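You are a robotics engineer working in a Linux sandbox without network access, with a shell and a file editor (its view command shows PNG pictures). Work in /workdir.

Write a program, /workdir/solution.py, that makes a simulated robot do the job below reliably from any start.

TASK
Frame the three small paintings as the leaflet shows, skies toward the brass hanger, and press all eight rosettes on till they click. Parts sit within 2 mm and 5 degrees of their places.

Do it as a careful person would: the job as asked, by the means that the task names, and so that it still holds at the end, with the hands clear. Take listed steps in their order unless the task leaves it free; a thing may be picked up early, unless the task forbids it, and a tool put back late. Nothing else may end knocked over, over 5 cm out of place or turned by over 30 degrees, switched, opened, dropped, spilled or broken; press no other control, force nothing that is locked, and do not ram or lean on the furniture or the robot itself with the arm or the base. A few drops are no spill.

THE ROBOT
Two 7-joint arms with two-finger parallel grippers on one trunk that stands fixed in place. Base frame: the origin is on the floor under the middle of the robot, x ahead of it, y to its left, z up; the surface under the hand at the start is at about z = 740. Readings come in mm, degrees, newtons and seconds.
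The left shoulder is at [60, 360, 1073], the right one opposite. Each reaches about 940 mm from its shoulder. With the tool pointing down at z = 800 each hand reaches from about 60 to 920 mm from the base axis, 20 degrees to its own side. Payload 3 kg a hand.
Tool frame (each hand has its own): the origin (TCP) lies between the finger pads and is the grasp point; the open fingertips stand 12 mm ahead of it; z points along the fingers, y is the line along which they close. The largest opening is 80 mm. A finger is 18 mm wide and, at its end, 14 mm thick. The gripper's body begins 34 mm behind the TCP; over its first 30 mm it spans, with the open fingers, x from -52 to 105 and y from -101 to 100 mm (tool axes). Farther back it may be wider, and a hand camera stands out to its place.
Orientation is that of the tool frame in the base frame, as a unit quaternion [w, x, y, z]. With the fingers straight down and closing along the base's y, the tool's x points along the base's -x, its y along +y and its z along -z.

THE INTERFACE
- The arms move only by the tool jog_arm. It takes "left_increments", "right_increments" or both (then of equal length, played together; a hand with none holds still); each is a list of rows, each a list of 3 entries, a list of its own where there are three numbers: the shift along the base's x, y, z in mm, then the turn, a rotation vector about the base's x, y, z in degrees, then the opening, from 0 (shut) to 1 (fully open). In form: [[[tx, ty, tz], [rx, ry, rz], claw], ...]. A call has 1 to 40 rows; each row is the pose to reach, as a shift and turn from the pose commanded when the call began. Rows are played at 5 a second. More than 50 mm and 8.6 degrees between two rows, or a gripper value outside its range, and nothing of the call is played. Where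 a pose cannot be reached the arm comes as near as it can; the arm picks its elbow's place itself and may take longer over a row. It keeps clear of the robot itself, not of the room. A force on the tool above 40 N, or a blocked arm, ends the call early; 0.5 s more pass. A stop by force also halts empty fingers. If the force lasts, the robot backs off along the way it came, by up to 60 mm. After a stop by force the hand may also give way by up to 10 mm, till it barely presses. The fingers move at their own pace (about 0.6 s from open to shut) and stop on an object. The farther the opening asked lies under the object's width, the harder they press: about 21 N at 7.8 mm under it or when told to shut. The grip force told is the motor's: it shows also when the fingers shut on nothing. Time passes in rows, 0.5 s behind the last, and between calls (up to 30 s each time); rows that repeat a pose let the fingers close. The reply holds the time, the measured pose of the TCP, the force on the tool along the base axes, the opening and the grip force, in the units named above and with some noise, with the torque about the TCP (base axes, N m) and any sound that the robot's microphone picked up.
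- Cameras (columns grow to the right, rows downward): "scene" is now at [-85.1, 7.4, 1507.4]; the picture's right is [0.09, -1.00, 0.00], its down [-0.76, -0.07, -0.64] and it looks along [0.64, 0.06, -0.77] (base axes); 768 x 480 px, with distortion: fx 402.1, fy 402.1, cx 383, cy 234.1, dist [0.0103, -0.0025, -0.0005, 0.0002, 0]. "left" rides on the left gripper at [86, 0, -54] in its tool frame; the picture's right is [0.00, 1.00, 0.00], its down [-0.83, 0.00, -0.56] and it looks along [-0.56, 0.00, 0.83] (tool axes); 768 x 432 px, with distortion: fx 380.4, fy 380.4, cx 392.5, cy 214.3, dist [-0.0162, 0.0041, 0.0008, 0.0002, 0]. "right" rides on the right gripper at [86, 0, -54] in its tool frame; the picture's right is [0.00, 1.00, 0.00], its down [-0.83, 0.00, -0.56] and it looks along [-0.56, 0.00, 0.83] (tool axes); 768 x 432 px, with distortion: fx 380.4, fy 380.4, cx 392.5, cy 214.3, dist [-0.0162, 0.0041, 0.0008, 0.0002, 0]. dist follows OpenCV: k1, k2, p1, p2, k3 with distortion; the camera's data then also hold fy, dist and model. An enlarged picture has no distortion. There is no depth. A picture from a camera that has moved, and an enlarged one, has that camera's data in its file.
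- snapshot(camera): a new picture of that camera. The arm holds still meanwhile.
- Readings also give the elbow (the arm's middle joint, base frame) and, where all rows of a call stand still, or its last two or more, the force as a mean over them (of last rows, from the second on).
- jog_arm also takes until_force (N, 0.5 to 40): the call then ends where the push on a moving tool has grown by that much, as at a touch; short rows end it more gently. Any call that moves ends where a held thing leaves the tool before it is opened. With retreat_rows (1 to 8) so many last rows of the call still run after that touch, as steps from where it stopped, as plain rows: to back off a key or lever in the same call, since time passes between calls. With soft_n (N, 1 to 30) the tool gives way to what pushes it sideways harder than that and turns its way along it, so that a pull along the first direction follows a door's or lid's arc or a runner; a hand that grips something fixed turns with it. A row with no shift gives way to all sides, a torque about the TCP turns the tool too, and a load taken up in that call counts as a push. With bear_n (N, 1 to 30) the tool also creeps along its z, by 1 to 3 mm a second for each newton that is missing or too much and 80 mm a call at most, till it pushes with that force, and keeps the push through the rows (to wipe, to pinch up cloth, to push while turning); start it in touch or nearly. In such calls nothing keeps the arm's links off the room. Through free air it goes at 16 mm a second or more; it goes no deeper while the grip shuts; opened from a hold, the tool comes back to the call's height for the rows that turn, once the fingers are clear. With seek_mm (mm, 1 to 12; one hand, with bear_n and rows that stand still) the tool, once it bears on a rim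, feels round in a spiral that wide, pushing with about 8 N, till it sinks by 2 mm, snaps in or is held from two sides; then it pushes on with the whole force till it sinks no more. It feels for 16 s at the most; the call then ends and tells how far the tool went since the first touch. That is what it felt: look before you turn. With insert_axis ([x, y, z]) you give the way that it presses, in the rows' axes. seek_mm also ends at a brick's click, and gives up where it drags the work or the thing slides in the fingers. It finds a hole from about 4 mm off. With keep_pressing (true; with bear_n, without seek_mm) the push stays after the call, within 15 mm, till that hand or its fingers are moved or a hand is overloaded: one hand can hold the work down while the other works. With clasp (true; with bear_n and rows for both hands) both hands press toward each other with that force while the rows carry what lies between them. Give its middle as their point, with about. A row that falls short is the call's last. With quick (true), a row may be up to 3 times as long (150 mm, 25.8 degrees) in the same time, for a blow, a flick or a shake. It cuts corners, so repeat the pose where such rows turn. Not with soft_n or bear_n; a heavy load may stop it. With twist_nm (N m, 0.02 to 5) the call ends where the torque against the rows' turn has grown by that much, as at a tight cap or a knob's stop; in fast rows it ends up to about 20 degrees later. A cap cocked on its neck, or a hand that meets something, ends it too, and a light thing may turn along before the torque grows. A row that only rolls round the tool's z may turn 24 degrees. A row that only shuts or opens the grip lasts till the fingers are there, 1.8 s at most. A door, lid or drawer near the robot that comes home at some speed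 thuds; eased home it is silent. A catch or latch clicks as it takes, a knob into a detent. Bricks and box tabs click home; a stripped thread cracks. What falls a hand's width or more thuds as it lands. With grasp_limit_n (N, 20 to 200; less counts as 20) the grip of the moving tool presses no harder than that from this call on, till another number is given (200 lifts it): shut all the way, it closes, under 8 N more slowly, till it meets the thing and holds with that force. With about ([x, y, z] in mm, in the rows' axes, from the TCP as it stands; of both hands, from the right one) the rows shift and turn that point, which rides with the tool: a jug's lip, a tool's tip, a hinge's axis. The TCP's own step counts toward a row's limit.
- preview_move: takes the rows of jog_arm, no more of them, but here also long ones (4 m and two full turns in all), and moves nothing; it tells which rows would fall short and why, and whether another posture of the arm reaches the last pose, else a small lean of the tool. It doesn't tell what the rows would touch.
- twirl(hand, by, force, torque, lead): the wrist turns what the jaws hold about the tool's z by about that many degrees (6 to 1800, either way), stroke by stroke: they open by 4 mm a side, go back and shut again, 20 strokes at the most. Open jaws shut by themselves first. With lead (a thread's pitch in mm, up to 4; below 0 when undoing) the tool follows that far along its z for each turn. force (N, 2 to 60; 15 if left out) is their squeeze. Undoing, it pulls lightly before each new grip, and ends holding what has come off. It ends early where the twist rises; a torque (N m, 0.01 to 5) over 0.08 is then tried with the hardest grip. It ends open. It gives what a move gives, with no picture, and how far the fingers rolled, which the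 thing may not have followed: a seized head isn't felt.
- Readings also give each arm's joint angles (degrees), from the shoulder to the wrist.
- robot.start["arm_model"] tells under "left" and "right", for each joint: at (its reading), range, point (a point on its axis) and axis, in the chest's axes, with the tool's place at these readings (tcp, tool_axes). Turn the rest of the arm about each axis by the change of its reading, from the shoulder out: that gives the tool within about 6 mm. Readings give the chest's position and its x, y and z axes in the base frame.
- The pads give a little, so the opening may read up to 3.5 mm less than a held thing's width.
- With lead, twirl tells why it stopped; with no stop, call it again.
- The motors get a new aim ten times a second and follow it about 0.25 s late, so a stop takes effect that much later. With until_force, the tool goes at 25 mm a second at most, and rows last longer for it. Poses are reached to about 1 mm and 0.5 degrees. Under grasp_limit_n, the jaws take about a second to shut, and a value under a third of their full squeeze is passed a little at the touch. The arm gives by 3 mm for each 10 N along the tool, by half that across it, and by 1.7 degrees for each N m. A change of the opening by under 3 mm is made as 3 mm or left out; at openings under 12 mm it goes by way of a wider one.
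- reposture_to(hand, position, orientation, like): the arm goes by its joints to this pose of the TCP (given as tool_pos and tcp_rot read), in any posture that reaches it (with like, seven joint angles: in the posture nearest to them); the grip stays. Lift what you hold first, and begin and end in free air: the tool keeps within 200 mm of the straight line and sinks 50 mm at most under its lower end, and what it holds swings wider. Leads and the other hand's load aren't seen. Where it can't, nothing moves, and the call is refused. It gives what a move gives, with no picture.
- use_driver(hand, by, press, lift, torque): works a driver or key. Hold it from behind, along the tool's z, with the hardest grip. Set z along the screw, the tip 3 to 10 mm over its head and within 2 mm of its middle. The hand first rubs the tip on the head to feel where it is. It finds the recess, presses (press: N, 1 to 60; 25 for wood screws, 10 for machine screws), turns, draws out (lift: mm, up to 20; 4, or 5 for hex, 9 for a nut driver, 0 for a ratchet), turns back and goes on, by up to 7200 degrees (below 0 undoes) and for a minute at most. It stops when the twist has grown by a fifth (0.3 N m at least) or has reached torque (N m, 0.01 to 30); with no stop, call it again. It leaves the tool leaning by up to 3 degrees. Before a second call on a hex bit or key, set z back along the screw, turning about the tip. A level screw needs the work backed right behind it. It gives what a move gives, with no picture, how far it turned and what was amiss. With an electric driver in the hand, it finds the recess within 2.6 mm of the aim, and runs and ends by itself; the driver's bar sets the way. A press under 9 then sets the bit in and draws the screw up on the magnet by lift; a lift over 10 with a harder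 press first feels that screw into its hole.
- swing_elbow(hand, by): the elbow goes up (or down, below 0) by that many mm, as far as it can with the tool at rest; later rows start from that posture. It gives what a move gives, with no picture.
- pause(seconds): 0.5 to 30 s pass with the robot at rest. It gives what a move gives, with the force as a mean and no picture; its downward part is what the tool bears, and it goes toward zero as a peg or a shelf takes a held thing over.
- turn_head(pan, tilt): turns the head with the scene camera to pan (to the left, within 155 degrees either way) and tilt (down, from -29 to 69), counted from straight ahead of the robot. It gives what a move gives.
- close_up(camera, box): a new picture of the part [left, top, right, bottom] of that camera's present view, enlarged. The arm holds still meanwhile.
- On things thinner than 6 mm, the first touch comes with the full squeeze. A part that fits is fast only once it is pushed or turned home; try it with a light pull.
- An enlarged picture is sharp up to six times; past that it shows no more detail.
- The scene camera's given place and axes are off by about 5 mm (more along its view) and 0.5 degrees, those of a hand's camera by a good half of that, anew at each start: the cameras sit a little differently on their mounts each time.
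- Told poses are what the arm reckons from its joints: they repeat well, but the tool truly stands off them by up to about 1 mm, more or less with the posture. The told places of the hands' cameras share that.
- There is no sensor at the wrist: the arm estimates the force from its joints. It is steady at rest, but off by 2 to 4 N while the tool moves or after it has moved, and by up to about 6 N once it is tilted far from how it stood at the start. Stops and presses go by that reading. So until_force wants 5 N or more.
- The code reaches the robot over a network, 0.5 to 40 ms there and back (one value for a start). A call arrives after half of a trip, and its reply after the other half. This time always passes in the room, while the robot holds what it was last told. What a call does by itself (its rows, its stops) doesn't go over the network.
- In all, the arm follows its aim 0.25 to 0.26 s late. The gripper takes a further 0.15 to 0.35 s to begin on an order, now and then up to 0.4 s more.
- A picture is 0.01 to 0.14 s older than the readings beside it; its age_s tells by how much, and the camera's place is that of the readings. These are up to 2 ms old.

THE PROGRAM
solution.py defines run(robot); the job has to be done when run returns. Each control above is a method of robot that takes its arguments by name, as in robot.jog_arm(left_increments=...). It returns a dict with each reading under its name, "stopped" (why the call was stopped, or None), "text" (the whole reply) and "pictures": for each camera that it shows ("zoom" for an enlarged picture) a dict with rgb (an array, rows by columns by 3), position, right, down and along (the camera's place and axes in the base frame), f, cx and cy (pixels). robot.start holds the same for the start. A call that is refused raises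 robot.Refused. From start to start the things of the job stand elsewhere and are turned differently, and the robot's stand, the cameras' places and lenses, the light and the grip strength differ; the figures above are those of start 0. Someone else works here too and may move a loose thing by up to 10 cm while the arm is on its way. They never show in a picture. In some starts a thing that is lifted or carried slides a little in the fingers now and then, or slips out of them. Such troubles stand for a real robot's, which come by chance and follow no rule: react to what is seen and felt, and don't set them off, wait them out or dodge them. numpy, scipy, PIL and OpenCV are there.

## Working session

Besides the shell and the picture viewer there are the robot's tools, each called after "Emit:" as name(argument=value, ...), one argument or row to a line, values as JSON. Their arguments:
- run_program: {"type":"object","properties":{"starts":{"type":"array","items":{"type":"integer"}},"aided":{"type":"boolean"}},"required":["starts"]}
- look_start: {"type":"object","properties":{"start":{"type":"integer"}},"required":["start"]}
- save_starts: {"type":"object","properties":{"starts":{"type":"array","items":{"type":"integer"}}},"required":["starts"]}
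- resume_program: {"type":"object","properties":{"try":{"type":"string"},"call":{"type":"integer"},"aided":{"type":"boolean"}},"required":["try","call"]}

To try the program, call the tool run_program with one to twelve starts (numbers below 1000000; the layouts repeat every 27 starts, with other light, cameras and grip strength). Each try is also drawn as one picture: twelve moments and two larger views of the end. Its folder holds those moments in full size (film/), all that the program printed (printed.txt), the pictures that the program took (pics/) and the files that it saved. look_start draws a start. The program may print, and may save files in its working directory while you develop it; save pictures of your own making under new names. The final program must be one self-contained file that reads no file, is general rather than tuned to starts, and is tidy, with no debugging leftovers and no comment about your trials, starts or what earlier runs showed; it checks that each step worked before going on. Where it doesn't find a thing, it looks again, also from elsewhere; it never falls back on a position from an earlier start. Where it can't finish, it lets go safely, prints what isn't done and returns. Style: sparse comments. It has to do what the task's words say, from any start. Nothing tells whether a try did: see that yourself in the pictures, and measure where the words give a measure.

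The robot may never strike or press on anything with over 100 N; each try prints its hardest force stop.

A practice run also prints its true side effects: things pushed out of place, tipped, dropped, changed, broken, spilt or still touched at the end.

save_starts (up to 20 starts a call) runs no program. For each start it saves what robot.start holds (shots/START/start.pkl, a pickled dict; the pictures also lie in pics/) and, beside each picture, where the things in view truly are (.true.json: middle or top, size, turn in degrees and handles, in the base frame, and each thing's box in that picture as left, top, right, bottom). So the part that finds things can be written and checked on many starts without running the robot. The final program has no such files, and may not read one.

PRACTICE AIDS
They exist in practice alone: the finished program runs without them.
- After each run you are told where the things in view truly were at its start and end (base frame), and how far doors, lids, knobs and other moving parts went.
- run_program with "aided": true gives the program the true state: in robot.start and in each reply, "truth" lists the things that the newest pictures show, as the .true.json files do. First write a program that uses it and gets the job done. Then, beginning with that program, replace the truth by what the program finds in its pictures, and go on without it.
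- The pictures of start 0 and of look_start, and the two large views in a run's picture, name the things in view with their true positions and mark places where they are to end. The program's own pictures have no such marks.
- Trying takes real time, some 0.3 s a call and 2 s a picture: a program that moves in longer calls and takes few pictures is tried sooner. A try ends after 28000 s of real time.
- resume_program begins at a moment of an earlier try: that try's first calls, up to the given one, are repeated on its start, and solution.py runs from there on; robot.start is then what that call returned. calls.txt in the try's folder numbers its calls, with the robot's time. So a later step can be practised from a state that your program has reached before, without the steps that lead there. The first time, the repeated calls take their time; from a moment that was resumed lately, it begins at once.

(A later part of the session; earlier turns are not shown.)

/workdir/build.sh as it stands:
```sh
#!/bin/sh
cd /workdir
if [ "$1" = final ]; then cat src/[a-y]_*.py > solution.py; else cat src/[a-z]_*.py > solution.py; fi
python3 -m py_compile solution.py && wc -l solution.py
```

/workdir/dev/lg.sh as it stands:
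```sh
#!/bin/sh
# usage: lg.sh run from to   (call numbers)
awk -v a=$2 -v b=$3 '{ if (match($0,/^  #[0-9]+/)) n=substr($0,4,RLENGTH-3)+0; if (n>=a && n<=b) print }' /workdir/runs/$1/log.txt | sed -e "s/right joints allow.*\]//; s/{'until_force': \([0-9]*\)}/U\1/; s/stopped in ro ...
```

```bash
cd /workdir && grep -n "passed its limit" runs/043_*/log.txt | cut -c1-120; grep -n AGAIN runs/043_*/log.txt; sh dev/lg.sh 043_start75 318 366 175 | grep -v "fit.* measure_board" | head -120
```

```text
runs/043_start75/log.txt:964:  #676 jog_ l n9 [0. 0. 0.] {'until_force': 28} -> [762.5, 119.1, 791.6] w 7.1 F [-2.9, 2.0
runs/043_start78/log.txt:790:  #582 jog_ l n9 [0. 0. 0.] {'until_force': 28} -> [709.2, 166.3, 793.2] w 0.0 F [-1.1, -0.
runs/043_start78/log.txt:820:  #612 jog_ r n9 [0. 0. 0.] {'until_force': 28} -> [613.8, 93.2, 791.8] w 10.1 F [-1.3, -1.
runs/043_start82/log.txt:830:  #611 jog_ r n9 [0.  0.1 0. ] {'until_force': 28} -> [711.6, -131.8, 792.6] w 6.6 F [-1.0,
runs/043_start75/log.txt:941:AGAIN
runs/043_start78/log.txt:773:AGAIN
runs/043_start80/log.txt:941:AGAIN
runs/043_start82/log.txt:824:AGAIN
 #318 jog_ l n2 [-0.62 0.27 -9.53] U8 -> [638.2, 194.0, 794.4] w 23.5 F [-0.1, 1.5, 0.1] t 519.6 
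 fit176 measure_load short rail q 0.79 d [-0.27 -0.1 -0.05 0.01 -0.16 0.07] at [711.98 193.17 773.23 -0.4 ] 
measure_load tool in part [-73.71 0.33 21.43 0.01 -9.79 -0.18] tip 0 (0.1s)
sight [ 0.28 0.4 22.77 0.05 -0.11 0.08] xy 0.56 top 22.90 (1.3s)
 #320 jog_ l n2 [ 0.32 -0.36 -1.6 ] U8 -> [638.1, 193.7, 793.1] w 23.5 F [-1.0, 2.0, -0.2] t 520.7 
 #321 jog_ l n4 [ 0. 0. -8.] U9 -> [638.4, 193.6, 786.2] w 23.5 F [0.6, 1.6, 1.6] t 522.0 
 #322 jog_ l n23 [ -1.05 -0.76 -11. ] U14 -> [638.4, 193.7, 777.9] w 23.5 F [-0.5, 4.9, 8.6] t 527.1 
 #323 jog_ l n4 [ 1.05 0.76 -3. ] U9 -> [638.3, 193.7, 778.1] w 23.5 F [-0.3, 2.1, 2.0] t 528.5 TOUCH
 fit178 measure_load short rail q 0.77 d [-0.15 0.21 0.12 0.04 -0.16 0.12] at [711.96 193.35 757.25 -0.26] 
measure_load tool in part [-73.53 0.12 21.3 -0.04 -9.63 -0.29] tip 0 (0.1s)
sight [ 0.54 1.17 6.9 0.34 -0.27 -0.01] xy 1.30 top 7.27 (1.2s)
 #325 jog_ l n2 [0.11 0.12 2.22] -> [639.1, 193.7, 780.2] w 23.5 F [0.5, 1.6, 0.0] t 529.6 
 #326 jog_ l n2 [-0.69 0.12 0.12] U9 -> [638.1, 193.9, 779.9] w 23.5 F [1.3, 1.8, -0.1] t 530.5 
 #327 jog_ l n15 [-0.67 -2.06 -7. ] U14 -> [638.3, 193.3, 777.6] w 23.5 F [-0.3, 6.4, 10.5] t 534.1 
 #328 jog_ l n4 [ 0.67 2.06 -2.77] U9 -> [638.2, 193.2, 777.9] w 23.5 F [0.0, 1.6, 1.4] t 535.5 TOUCH
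 fit180 measure_load short rail q 0.76 d [-0.17 -0.05 0.05 0.01 -0.21 -0. ] at [711.74 193.03 757.37 -0.04] 
measure_load tool in part [-73.34 0.17 21.25 -0.04 -9.42 -0.29] tip 0 (0.1s)
sight [ 0.86 1.05 7.03 0.29 -0.46 0.16] xy 1.52 top 7.60 (1.1s)
 #330 jog_ l n2 [0.18 0.09 2.66] -> [639.6, 193.5, 779.7] w 23.5 F [0.6, 1.5, -0.6] t 536.6 
 #331 jog_ l n4 [ 0. 0. 14.9] -> [639.2, 193.4, 795.4] w 23.5 F [0.6, 1.1, -0.7] t 537.9 
 #332 jog_ l n3 [-1.63 -1.02 8.85] -> [637.5, 192.5, 803.8] w 23.5 F [-0.3, 1.1, -0.7] t 539.0 
 #333 jog_ l n2 [ 0.07 -0.12 -9.55] U8 -> [637.0, 192.1, 794.8] w 23.5 F [0.6, 1.1, 0.8] t 540.1 
 fit182 measure_load short rail q 0.90 d [-0.24 0.14 0.11 0.02 -0.05 0.02] at [710.19 192.1 774. -0.02] 
measure_load tool in part [-73.09 0.03 21.14 -0.06 -9.37 -0.31] tip 0 (0.1s)
sight [-1.21 -0.59 23.33 0.28 -0.14 0.38] xy 1.63 top 23.55 (1.2s)
 #335 jog_ l n2 [0.75 0.85 1.4 ] U8 -> [637.8, 193.1, 795.6] w 23.5 F [0.5, 1.3, 0.3] t 541.2 
 fit184 measure_load short rail q 0.89 d [-0.2 -0.01 0. 0.01 0.06 0.05] at [710.72 192.4 774.57 -0.55] 
measure_load tool in part [-72.89 0.04 21.14 -0.08 -9.43 -0.36] tip 0 (0.1s)
sight [-0.71 -0.23 24.28 0.22 -0.02 -0.1 ] xy 0.81 top 24.35 (1.1s)
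 #337 jog_ l n2 [ 0.23 0.01 -3.31] U8 -> [638.7, 193.3, 792.5] w 23.5 F [0.4, 0.3, 0.3] t 542.4 
 #338 jog_ l n4 [ 0. 0. -8.] U9 -> [638.9, 194.0, 785.0] w 23.5 F [1.2, 1.9, 0.3] t 543.7 
 #339 jog_ l n23 [ -1.05 -0.76 -11. ] U14 -> [638.5, 193.5, 778.0] w 23.5 F [0.5, 4.3, 9.1] t 548.8 
 #340 jog_ l n5 [ 1.05 0.76 -3. ] U9 -> [638.4, 193.4, 778.1] w 23.5 F [0.7, 1.5, 2.0] t 550.2 TOUCH
 fit186 measure_load short rail q 0.85 d [-0.05 0.11 0.16 0.07 0.03 0.14] at [711.36 193.35 757.49 -0.17] 
measure_load tool in part [-72.85 -0.06 20.98 -0.16 -9.47 -0.49] tip 0 (0.1s)
sight [-0.29 1.4 7.08 0.34 -0.19 0.16] xy 1.62 top 7.36 (1.1s)
 #342 jog_ l n2 [0.08 0.12 2.02] -> [638.4, 193.9, 780.2] w 23.5 F [1.3, 1.0, 0.0] t 551.3 
 #343 jog_ l n2 [ 0.08 -0.38 -0.08] U9 -> [638.3, 193.9, 780.1] w 23.5 F [1.3, 1.0, 0.0] t 552.2 
 #344 jog_ l n15 [-0.67 -2.06 -7. ] U14 -> [639.4, 193.4, 778.1] w 23.5 F [0.6, 5.4, 10.1] t 555.7 
 #345 jog_ l n5 [ 0.67 2.06 -2.86] U9 -> [639.7, 193.4, 778.3] w 23.5 F [0.2, 0.8, 1.2] t 557.2 TOUCH
 fit188 measure_load short rail q 0.79 d [-0.23 -0.14 -0.13 0.01 -0.03 -0.01] at [712.52 193.35 757.89 -0.06] 
measure_load tool in part [-72.62 0.08 21.11 -0.17 -9.44 -0.49] tip 0 (0.1s)
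sight [ 0.41 0.97 7.2 0.25 -0.5 0.49] xy 1.61 top 7.81 (1.0s)
 #347 jog_ l n2 [0.19 0.09 2.74] -> [640.1, 193.9, 780.0] w 23.5 F [-1.0, 1.8, -0.2] t 558.3 
 #348 jog_ l n4 [ 0. 0. 14.69] -> [640.2, 193.8, 794.9] w 23.5 F [0.4, 0.1, -0.1] t 559.6 
 #349 jog_ l n3 [-0.71 -0.63 9.21] -> [639.0, 192.7, 804.8] w 23.5 F [1.1, 1.4, 0.9] t 560.8 
 #350 jog_ l n2 [ 0.49 0.47 -10.69] U8 -> [639.8, 193.8, 793.9] w 23.5 F [0.5, 1.8, 0.7] t 561.9 
 fit190 measure_load short rail q 0.90 d [-0.1 0.04 0.23 -0. -0. 0.01] at [712.3 193.18 772.98 -0.52] 
measure_load tool in part [-72.51 0.03 20.88 -0.17 -9.44 -0.49] tip 0 (0.1s)
sight [ 0.44 0.58 22.59 0.32 0.18 -0.03] xy 0.75 top 22.85 (1.0s)
 #352 jog_ l n2 [-0.15 0.1 -2.02] U8 -> [640.0, 193.7, 791.5] w 23.5 F [0.5, 1.3, 0.1] t 563.0 
 #353 jog_ l n4 [ 0. 0. -8.] U9 -> [639.8, 194.2, 783.6] w 23.5 F [-0.1, 1.6, -0.2] t 564.3 
 #354 jog_ l n23 [ -1.05 -0.76 -11. ] U14 -> [639.8, 193.8, 777.8] w 23.5 F [-1.9, 4.1, 8.7] t 569.4 
 #355 jog_ l n5 [ 1.05 0.76 -3. ] U9 -> [639.9, 193.9, 778.0] w 23.5 F [-0.4, 1.0, 0.1] t 570.9 TOUCH
 fit192 measure_load short rail q 0.83 d [-0.09 0.03 0.19 0. -0.26 0. ] at [712.49 193.54 758.04 -0.3 ] 
measure_load tool in part [-72.39 0.01 20.69 -0.18 -9.18 -0.49] tip 0 (0.1s)
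sight [-0.14 1.49 7.61 0.03 -0.52 0.41] xy 1.96 top 8.19 (1.2s)
 #357 jog_ l n2 [0.19 0.02 2.75] -> [639.9, 193.8, 780.0] w 23.5 F [-1.5, 1.6, -1.4] t 571.9 
 #358 jog_ l n2 [0.19 0.12 0.75] U9 -> [640.0, 194.0, 781.2] w 23.5 F [-0.7, 1.8, -0.7] t 572.9 
 #359 jog_ l n17 [-0.67 2.06 -8. ] U14 -> [640.0, 194.2, 777.9] w 23.5 F [-3.7, -1.8, 10.9] t 576.8 
 #360 jog_ l n5 [ 0.67 -2.06 -2.69] U9 -> [639.9, 194.5, 778.1] w 23.5 F [-0.1, 1.6, 1.4] t 578.2 TOUCH
 fit194 measure_load short rail q 0.85 d [-0.15 -0.2 -0.2 -0.02 -0.08 0.05] at [712.32 194.11 757.89 -0.23] 
measure_load tool in part [-72.23 0.2 20.89 -0.16 -9.1 -0.55] tip 0 (0.1s)
sight [ 0.43 1.66 7.5 0.3 -0.48 0.38] xy 2.14 top 8.10 (1.1s)
 #362 jog_ l n2 [0.18 0.1 2.71] -> [639.9, 194.4, 780.0] w 23.5 F [0.3, 1.4, -0.2] t 579.3 
 #363 jog_ l n4 [ 0. 0. 14.4] -> [640.5, 194.2, 794.1] w 23.5 F [0.4, 1.8, 0.3] t 580.6 
SETBACK the short rail does not go in
 #364 paus r n1 0 -> [350.0, -650.0, 1000.5] w 79.9 F [1.1, -0.2, -0.3] t 582.1 
 #365 jog_ l n17 [ -60.3 -196.87 -21.31] -> [580.2, -2.8, 774.3] w 23.5 F [2.1, 0.7, -0.2] t 586.1 
 #366 jog_ l n7 [ 0. 0.03 -14.41] U6 -> [580.6, -2.8, 761.2] w 23.5 F [0.7, 0.8, 1.3] t 588.1 TOUCH
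```

```bash
cd /workdir && rm -rf tmp/src_043 && cp -r src tmp/src_043 && ./build.sh final && cp solution.py tmp/final_v2.py && awk 'length>118' solution.py | wc -l && grep -n "#" solution.py | grep -v "# ------" | cut -c1-150; python3 -m pyflakes solution.py 2>&1 | head; cat src/c_plan.py
```

```text
1812 solution.py
0
240:# Colours are log ratios to the table: brightness, red over green, green over blue.
697:# Ways to lower the open fingers: spare opening, sideways shift, room around them, cost.
966:            touch -= (3 * back + (0, 0, 2)) * (kind is ROSETTE)      # behind the knob
1058:        self.clicks = self.counted = 0      # rosettes heard to snap on: in all, and before the present one
1134:        except Setback:     # a jolt of the jaws can trip the force stop
1236:# Heights over the seat: where a part meets the frame, where it may snag, and where it counts as in.
1245:        self.troubles = Setback, robot.Refused, ValueError      # the last: a degenerate fit
1250:        self.crowns = []        # for each fitted rosette, an arm and the pose in which it can press it
1251:        self.refined = []       # parts as a hand's camera measured them
1252:        self.examined = []      # parts that only a hand's camera made out
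1253:        self.suspect = None     # the last part whose place came into doubt
1255:        self.before = None      # the table's colours when no part was missing
1256:        self.tried = []         # grasps that came to nothing
1259:    # -- what stands where
1294:    # -- looking
1386:    # -- getting ready
1444:    # -- choosing the next move
1520:    # -- handling
1658:            if attempt:     # make up for what the arm stands off its aim
1743:    # -- the whole
python3.13: No module named pyflakes
# ---------------------------------------------------------------- planning

Grasp = namedtuple("Grasp", "cost hand pose opening grip")
Plan = namedtuple("Plan", "cost act part grasp slot goal", defaults=[None] * 5)
Hold = namedtuple("Hold", "size tips spots period")
NO_PLAN = Plan(np.inf)

PITCHES = (0, 10, -10, 18, -18, 25, -25, 33, -33, 40, -40, 47, -47)
# Ways to lower the open fingers: spare opening, sideways shift, room around them, cost.
ENTRIES = ((16, 0, 4, 0), (11, 0, 2.5, 0.3), (7, 0, 1.5, 0.8), (9, 2.5, 1, 1.2), (9, -2.5, 1, 1.2),
           (4, 0, 0.5, 2), (8, 2.8, 0, 3), (8, -2.8, 0, 3))
RELEASE = 4.0


class Terrain:
    """The height of whatever stands on the table, in half millimetre cells."""

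    LOW = np.array([180, -720])

    def __init__(self, things):
        solids = [apply(pose, corners(solid)) for shape, pose in things for solid in shape.solids]
        solids.sort(key=lambda spots: spots[:, 2].max())
        self.outlines = [cv2.convexHull(self.cells(spots)) for spots in solids]
        self.tops = np.array([TABLE, *(spots[:, 2].max() for spots in solids)])
        self.leaflets = [inv(pose) for shape, pose in things if shape is LEAFLET_BULK]
        self.maps = {}

    def cells(self, spots):
        return np.int32(2 * (spots[:, :2] - self.LOW) + 0.5).clip(0, (1999, 3199))

    def highest(self, room):
        """For each cell, which of the tops is the highest there, with every thing widened by some room."""
        if room not in self.maps:
            self.maps[room] = cells = np.zeros((3200, 2000), np.min_scalar_type(len(self.tops)))
            for index, outline in enumerate(self.outlines, 1):
                cv2.fillConvexPoly(cells, outline, index)
                cv2.polylines(cells, [outline], True, index, max(1, int(4 * room)))
        return self.maps[room]

    def gaps(self, pose, points, room=0):
        spots = apply(pose, points)
        x, y = self.cells(spots).T
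        heights = self.tops[self.highest(room)[y, x]]
        for leaflet in self.leaflets:
            x, y, z = apply(leaflet, spots).T
            hollow = (np.abs(np.abs(y) - room - 205) < 9) & (x - 0.589 * z > 12 + 1.2 * room)
            heights[hollow] = TABLE + 4
        return spots[:, 2] - heights

    def clearance(self, pose, points, room=0):
        return self.gaps(pose, points, room).min()

    def bears(self, part):
        """Whether a part could lie here: not sunk into anything, and not in mid-air."""
        core = skin(part.shape.bulk * (0.7, 0.7, 0.5), 3, 1)
        rim = np.vstack([part.shape.hull, part.shape.edges[:, :3]])
        return np.median(self.gaps(part.pose, core)) > 0 and self.clearance(part.pose, rim, 3) < 6


def skin(solid, step, face):
    """Points on one z face of a box (0 low, 1 high), and up its two x faces."""
    xs, ys, zs = (np.linspace(a, b, 1 + int(np.ceil((b - a) / step))) for a, b in solid.T)
    return np.array([*itertools.product(xs, ys, [solid[face, 2]]),
                     *itertools.product(xs[[0, -1]], ys, zs[::2])])


@lru_cache(maxsize=None)
def finger_points(opening):
    return np.vstack([skin(solid, 3.5, 1) for solid in make_fingers(opening - 1.2).solids])


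@lru_cache(maxsize=None)
def gripper_points(opening):
    body = [box(26, 103, (-110, -33)), box((-53, -26), 19, (-80, -42)), box((70, 107), 17, (-82, -35)),
            box(42, (-96, 0), (-150, -109))]
    wrist = [ring(0, 0, z, 50)[:, :3] for z in range(-300, -100, 24)]
    return np.vstack([finger_points(opening), *(skin(solid, 7, 1) for solid in body), *wrist])


def shoulder(hand):
    return np.array([60, 360 * SIDE[hand], 1073])


def inward(hand, pose):
    """The level direction from a pose toward the hand's shoulder."""
    way = (shoulder(hand) - pose[:3, 3]) * (1, 1, 0)
    return way / norm(way)


def wrist_twist(hand, pose):
    """How far the last joint stands from the middle of its range, and the yaw of that middle."""
    x, y, _ = pose[:3, 3] - shoulder(hand)
    middle = np.degrees(np.arctan2(y, x)) - 45 * SIDE[hand]
    return wrap(yaw_of(pose) - middle), middle


def strain(hand, pose):
    """How awkward a tool pose is for an arm; infinite when out of reach."""
    axis = pose[:3, 2]
    back = shoulder(hand) - (pose[:3, 3] - 207 * axis)
    aside = back - (back @ axis) * axis
    reach = norm(back - 88 * aside / norm(aside))
    twist = abs(wrist_twist(hand, pose)[0])
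    across = -SIDE[hand] * pose[1, 3]
    if not 150 < reach < 714.4 or twist > 150 or across > 330:
        return np.inf
    forearm = np.arcsin(back[2] / norm(back)) + np.arccos((reach ** 2 + 47600) / (786 * reach)) + 0.21
    bend = np.degrees(np.arctan2(-axis[2], -axis @ inward(hand, pose)) % (2 * np.pi) - forearm)
    return (max(0, reach - 674.4) / 12 + max(0, twist - 80) / 40 + max(0, across - 60) / 200
            + (max(0, -5 - bend) / 8) ** 2)


def vantage(hand, point, height, turn):
    """A tool pose from which the hand's camera sees a point, shifted until the arm reaches it."""
    above = raised(flat(*point), height) @ DOWN
    pose = above @ flat(yaw=-wrist_twist(hand, above)[1] - turn * SIDE[hand]) @ flat(0.6 * (height - 75))
    return min((frame(back * inward(hand, above)) @ pose for back in (*range(0, 300, 15), -30, -60, -90)),
               key=lambda pose: max(strain(hand, pose), 2.5))


def grips(kind):
    """Tool poses in a part's frame, each with its cost."""
    for spot, pitch, tip in itertools.product(kind.spots, PITCHES, kind.tips):
        height = tip + 12 * np.cos(np.radians(pitch)) + 9 * abs(np.sin(np.radians(pitch)))
        cost = (spot / 45) ** 2 + abs(spot) / 60 + (pitch / 16) ** 2 + abs(pitch) / 12 + 0.5 * kind.tips.index(tip)
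        for flip in (0, 180) if kind.period == 360 else (0,):
            yield cost, flat(spot, 0, height, flip) @ frame(turn=(0, pitch, 0)) @ DOWN


def twins(thing):
    """The poses in which a part looks the same."""
    return [thing.pose @ flat(yaw=yaw) for yaw in range(0, 360, 18 if thing.shape is ROSETTE else thing.shape.period)]


def grasps(part, terrain, hands, dislike):
    """For each hand and grip, the best way to take a part and nothing else, the cheapest first."""
    found, width = [], part.shape.size[1]
    for hand, (cost, grip) in itertools.product(hands, grips(part.shape)):
        ways = []
        for pose in twins(part):
            effort = strain(hand, pose @ grip)
            if effort == np.inf or terrain.clearance(pose @ grip, finger_points(width - 1), 0.5) < 0.8:
                continue
            for spare, shift, room, extra in ENTRIES:
                tool = pose @ grip @ flat(y=shift)
                if terrain.clearance(tool, gripper_points(width + spare), room) > 0.8:
                    ways.append(Grasp(cost + effort + extra + dislike(hand, tool), hand, tool, width + spare, grip))
                    break
        found += sorted(ways, key=lambda way: way.cost)[:1]
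    return sorted(found, key=lambda way: way.cost)


def best_goal(hand, grip, slot, terrain):
    """The cost and pose of the best way to set a held part down at a slot."""
    points = gripper_points(slot.shape.size[1] + RELEASE)
    ways = [(strain(hand, pose @ grip), pose) for pose in twins(slot)]
    for cost, pose in sorted(ways, key=lambda way: way[0]):
        if cost < np.inf and terrain.clearance(pose @ grip, points) > 0.4:
            return cost, pose
    return np.inf, None


def best_plan(act, part, ways, slots, terrain):
    """The cheapest pair of a grasp and a slot; slots come with a cost of their own."""
    best = NO_PLAN
    for grasp in ways:
        for extra, slot in slots:
            if grasp.cost + extra < best.cost:
                cost, goal = best_goal(grasp.hand, grasp.grip, slot, terrain)
                if grasp.cost + extra + cost < best.cost:
                    best = Plan(grasp.cost + extra + cost, act, part, grasp, slot, goal)
    return best


def cheapest(plans):
    return min(plans, key=lambda plan: plan.cost, default=NO_PLAN)


def tipped_grasps(part, spots, terrain, hands, dislike):
    """Ways to take a tipped part from above, with both fingertips past its widest place.

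    A rosette is best taken along the axis it tipped about; the hand rolls some way with a painting.
    """
    kind, ways = part.shape, []
    x, y, z = part.pose[:3, 2 if kind is ROSETTE else 0]
    upright = flat(*middle(part), np.degrees(np.arctan2(y, x)))
    if kind is ROSETTE:
        poises = [(abs(skew) / 4, upright @ flat(yaw=skew), max(-6.7 * z, 3 * z)) for skew in (0, 25, -25, 50, -50)]
        poises.append((22, upright @ flat(yaw=90), 9 if is_tipped(part) else 3))
    else:
        upright = upright @ frame(turn=(0, -np.degrees(np.arcsin(z)), 0))
        roll = turn_of(inv(upright) @ part.pose)[0]
        poises = [(abs(left) / 10, upright @ frame(turn=(roll - left, 0, 0)),
                   kind.size[2] / 4 - kind.size[1] / 2 * abs(np.sin(np.radians(left))))
                  for left in {np.clip(roll, -most, most) for most in (8, 14, 20)}]
        poises = [(0, upright, 9)] if is_tipped(part) else poises
    for cost, pose, highest in poises:
        tips = [tip for tip in (-9.5, -7, -4, -1, 2, 4, 6) if tip < highest]
        across = apply(inv(pose) @ part.pose, kind.hull)[:, 1]
        hold = Hold((0, max(20, np.ceil(np.ptp(across))), 0), tips, spots, 360)
        pose = pose @ flat(y=(across.min() + across.max()) / 2)
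        ways += [way._replace(cost=way.cost + cost, grip=inv(part.pose) @ pose @ way.grip)
                 for way in grasps(Thing(hold, pose), terrain, hands, dislike)]
    return sorted(ways, key=lambda way: way.cost)


def plan_turn(part, ways, spots, terrain):
    """Set a tipped part on a free spot, turned as far toward upright as the gripper can just over the table."""
    kind, plans = part.shape, []
    for grasp in ways[:16]:
        lying = inv(flat(*middle(part), yaw_of(grasp.pose))) @ part.pose
        pitch, roll = np.degrees(np.arctan2(lying[:2, 2], lying[2, 2]))
        turn = (0, -np.clip(pitch, -57, 57), 0) if kind is ROSETTE else (np.clip(roll, -15, 15), 0, 0)
        points = np.vstack([gripper_points(32), apply(inv(grasp.grip), kind.hull)])
        for cost, pose in ((cost, pose) for cost, spot in spots[:10] for pose in twins(spot)):
            goal = pose @ frame(turn=turn) @ lying
            goal = raised(goal, 2 - terrain.clearance(goal @ grasp.grip, points, 4))
            cost += grasp.cost + strain(grasp.hand, goal @ grasp.grip) + (lowest(Thing(kind, goal)) - TABLE) / 5
            plans.append(Plan(cost, "set_aside", part, grasp, None, goal))
    return cheapest(plans)


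def plan_roll(part, terrain, hands, dislike):
    """Push a rail that lies on its side back onto its foot, with the shut fingers."""
    kind, pose = part.shape, flat(*middle(part)[:2], TABLE, heading(part))
    side = -np.sign(pose[:3, 1] @ part.pose[:3, 2])
    stroke = frame(pose[:3, :3] @ (0, 38 * side, 7))
    landing = skin(box(kind.size[0] / 2, (-8 * side, 30 * side), 0), 4, 0)
    if middle(part)[2] > TABLE + 15 or terrain.clearance(pose, landing) < -1:
        return NO_PLAN
    plans = []
    for hand, (cost, grip) in itertools.product(hands, grips(Hold(None, (19.5,), kind.spots[:3], 360))):
        tool = pose @ flat(y=-27 * side) @ grip
        if min(terrain.clearance(end, gripper_points(0), 10) for end in (tool, stroke @ tool)) > 0.8:
            cost += max(strain(hand, end) for end in (tool, stroke @ tool)) + dislike(hand, tool)
            plans.append(Plan(cost, "roll", part, Grasp(cost, hand, tool, 0, None), None, stroke))
    return cheapest(plans)


def swing(pose, kind, grip):
    """Tool poses that lay a rail down from standing on end; it turns in the fingers that hold its other end."""
    end = flat(kind.size[0] / 2)
    start = frame(turn=(0, -72, 0)) @ end @ flat(yaw=180 * (grip[0, 3] < 0)) @ grip
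    joint = apply(start, (0, 0, 7))
    lean = np.degrees(np.arctan2(start[0, 2], -start[2, 2]))
    fall = np.degrees(np.arctan2(joint[2], joint[0]) - np.arcsin(11 / norm(joint)))
    return [pose @ inv(end) @ frame(apply(frame(turn=(0, share * fall, 0)), joint), (0, share * lean, 0))
            @ frame(-joint) @ start for share in np.linspace(0, 1, 13)]


def plan_flip(part, ways, spots, terrain):
    """Turn a rail that lies on its back end over end."""
    plans = []
    ways = [grasp for grasp in ways if swing(SAME, part.shape, grasp.grip)[0][2, 2] < -0.3]
    for grasp, (cost, spot) in itertools.product(ways[:8], spots):
        for pose in twins(spot):
            tools = swing(pose, part.shape, grasp.grip)[::3]
            effort = max(strain(grasp.hand, tool) for tool in tools)
            if effort < np.inf and all(terrain.clearance(tool, gripper_points(32), 8) > 2 for tool in tools):
                plans.append(Plan(grasp.cost + cost + effort, "flip", part, grasp, None, pose))
    return cheapest(plans)


def touches(part, hands, dislike):
    """Ways to set the shut fingertips, or one of the open ones, on top of a part; the cheapest first."""
    kind, ways = part.shape, []
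    height = middle(part)[2] - lowest(part) if is_tipped(part) else kind.size[2] / 2
    poises = [(0, lean, lean / 8, box(9, 14, (11, 12))) for lean in (0, 7, 14, 21, *range(25, 53, 3))]
    poises += [(80, lean, lean / 8 + abs(x) / 3 + abs(y) / 2 - 16, box((x, x), (y, y), (12, 12)))
               for lean in (0, 4) for x in (0, 5, -5) for y in (37, -37, 43, -43)]
    for hand, bearing, (opening, lean, cost, tip) in itertools.product(hands, range(-48, 49, 12), poises):
        back = apply(flat(yaw=bearing), inward(hand, part.pose))
        tilt = frame(turn=lean * np.cross((0, 0, 1), back)) @ flat(yaw=wrist_twist(hand, part.pose)[1])
        for spin, spot in itertools.product(range(-140, 141, 10), {0, *kind.spots[-2:]}):
            tool = tilt @ flat(yaw=spin) @ DOWN
            ends = apply(tool, corners(tip))
            touch = apply(part.pose, (spot, 0, kind.size[2] / 2)) + (0, 0, height)
            touch -= (3 * back + (0, 0, 2)) * (kind is ROSETTE)      # behind the knob
            tool[:3, 3] = touch - np.average(ends, 0, np.exp(-ends[:, 2]))
            effort = cost + abs(bearing) / 40 + strain(hand, tool)
            if effort < np.inf:
                ways.append(Grasp(effort + dislike(hand, tool), hand, tool, opening, None))
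    return sorted(ways, key=lambda way: way.cost)


def plan_drag(part, terrain, hands, dislike):
    """Slide a part that cannot be gripped, toward the robot if there is room."""
    sole = skin(part.shape.bulk * (0.9, 0.9, 1), 5, 0)
    sunk = min(0, terrain.clearance(part.pose, sole)) - 1
    pulls = sorted(itertools.product((90, 60, 35, 15), range(-175, 176, 25)), key=lambda p: abs(p[1]) - p[0])
    for room, way in itertools.product((10, 5, 2), touches(part, hands, dislike)):
        fingers = gripper_points(way.opening)
        if terrain.clearance(way.pose, fingers, room) > 3:
            for length, bearing in pulls:
                shift = apply(flat(yaw=bearing), length * inward(way.hand, way.pose))
                steps = [frame(share * shift) for share in np.linspace(1, 0.2, 9)]
                if strain(way.hand, steps[0] @ way.pose) < np.inf and on_table(steps[0] @ part.pose) and all(
                        terrain.clearance(step @ part.pose, sole, room / 2) > sunk
                        and terrain.clearance(step @ way.pose, fingers, room) > 3 for step in steps):
                    return Plan(12 + way.cost, "drag", part, way, None, steps[:1])
    return NO_PLAN


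def plan_nudge(part, seat, hands, dislike):
    """Slide a painting that has fallen nearly into its pocket the rest of the way, and jiggle it."""
    if np.abs(rim_miss(seat, part)).max() > 8:
        return NO_PLAN
    tool = flat(*middle(part), wrap(yaw_of(seat), 180)) @ flat(z=12 + part.shape.size[2] / 2) @ DOWN
    jiggles = ((0, 0, 0), (1, 1, 1), (-1, 1, -1), (-1, -1, 1), (1, -1, -1), (0, 0, 0))
    slides = [seat @ flat(4 * x, 4 * y, 0, 3 * yaw) @ inv(level(part.pose, seat[2, 3])) for x, y, yaw in jiggles]
    ways = [Grasp(strain(hand, tool) + 2 * dislike(hand, tool), hand, tool, 0, None) for hand in hands]
    return cheapest(Plan(way.cost - 4, "nudge", part, way, None, slides) for way in ways)


def in_the_way(seat, part):
    margin = 16 if part.shape is ROSETTE else 6
    return (seat.shape in RAILS or not lies_flat(part)) and overlap(seat, part, margin)


def on_table(pose):
    return 340 < pose[0, 3] < 950 and -470 < pose[1, 3] < 560


def between(hand, a, b, step, turn_step=6.0):
    """Poses along the straight line from a to b, turning the way that the wrist allows."""
    yaws = [sum(wrist_twist(hand, pose)) for pose in (a, b)]
    rests = [flat(yaw=-yaw) @ pose for yaw, pose in zip(yaws, (a, b))]
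    lean = turn_of(rests[1] @ inv(rests[0]))
    shift = b[:3, 3] - a[:3, 3]
    count = int(np.ceil(max(norm(shift) / step, (abs(yaws[1] - yaws[0]) + norm(lean)) / turn_step, 0.5)))
    poses = []
    for t in np.arange(1, count + 1) / count:
        poses.append(flat(yaw=yaws[0] + t * (yaws[1] - yaws[0])) @ frame(turn=t * lean) @ rests[0])
        poses[-1][:3, 3] = a[:3, 3] + t * shift
    return poses


def route(hand, a, b, points, terrain):
    """Poses from above a to above b that keep the points clear of the terrain."""
    def lift(pose):
        way = min(gap(pose, end)[0] for end in (a, b))
        return max(0, 9 - terrain.clearance(pose, points, 2.5 if way < 50 else 10))

    routes = []
    pulls = [(0, 0), (-130, 0), (-100, 90 * SIDE[hand])]
    for pull_a, pull_b in itertools.product(pulls, repeat=2):
        stops = [a, flat(*pull_a) @ a, flat(*pull_b) @ b, b]
        poses = [a] + [pose for pair in zip(stops, stops[1:]) if gap(*pair) > (0.1, 0.1)
                       for pose in between(hand, *pair, 22)]
        lifts = maximum_filter1d([lift(pose) for pose in poses], 5)
        poses = [raised(pose, lift) for pose, lift in zip(poses, lifts)]
        unreachable = any(strain(hand, pose) == np.inf for pose in poses[1:-1])
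        routes.append((lifts.max() + 0.25 * (norm(pull_a) + norm(pull_b)) + 200 * unreachable, poses))
        if routes[0][0] < 65:
            break
    return min(routes, key=lambda entry: entry[0])[1]
```

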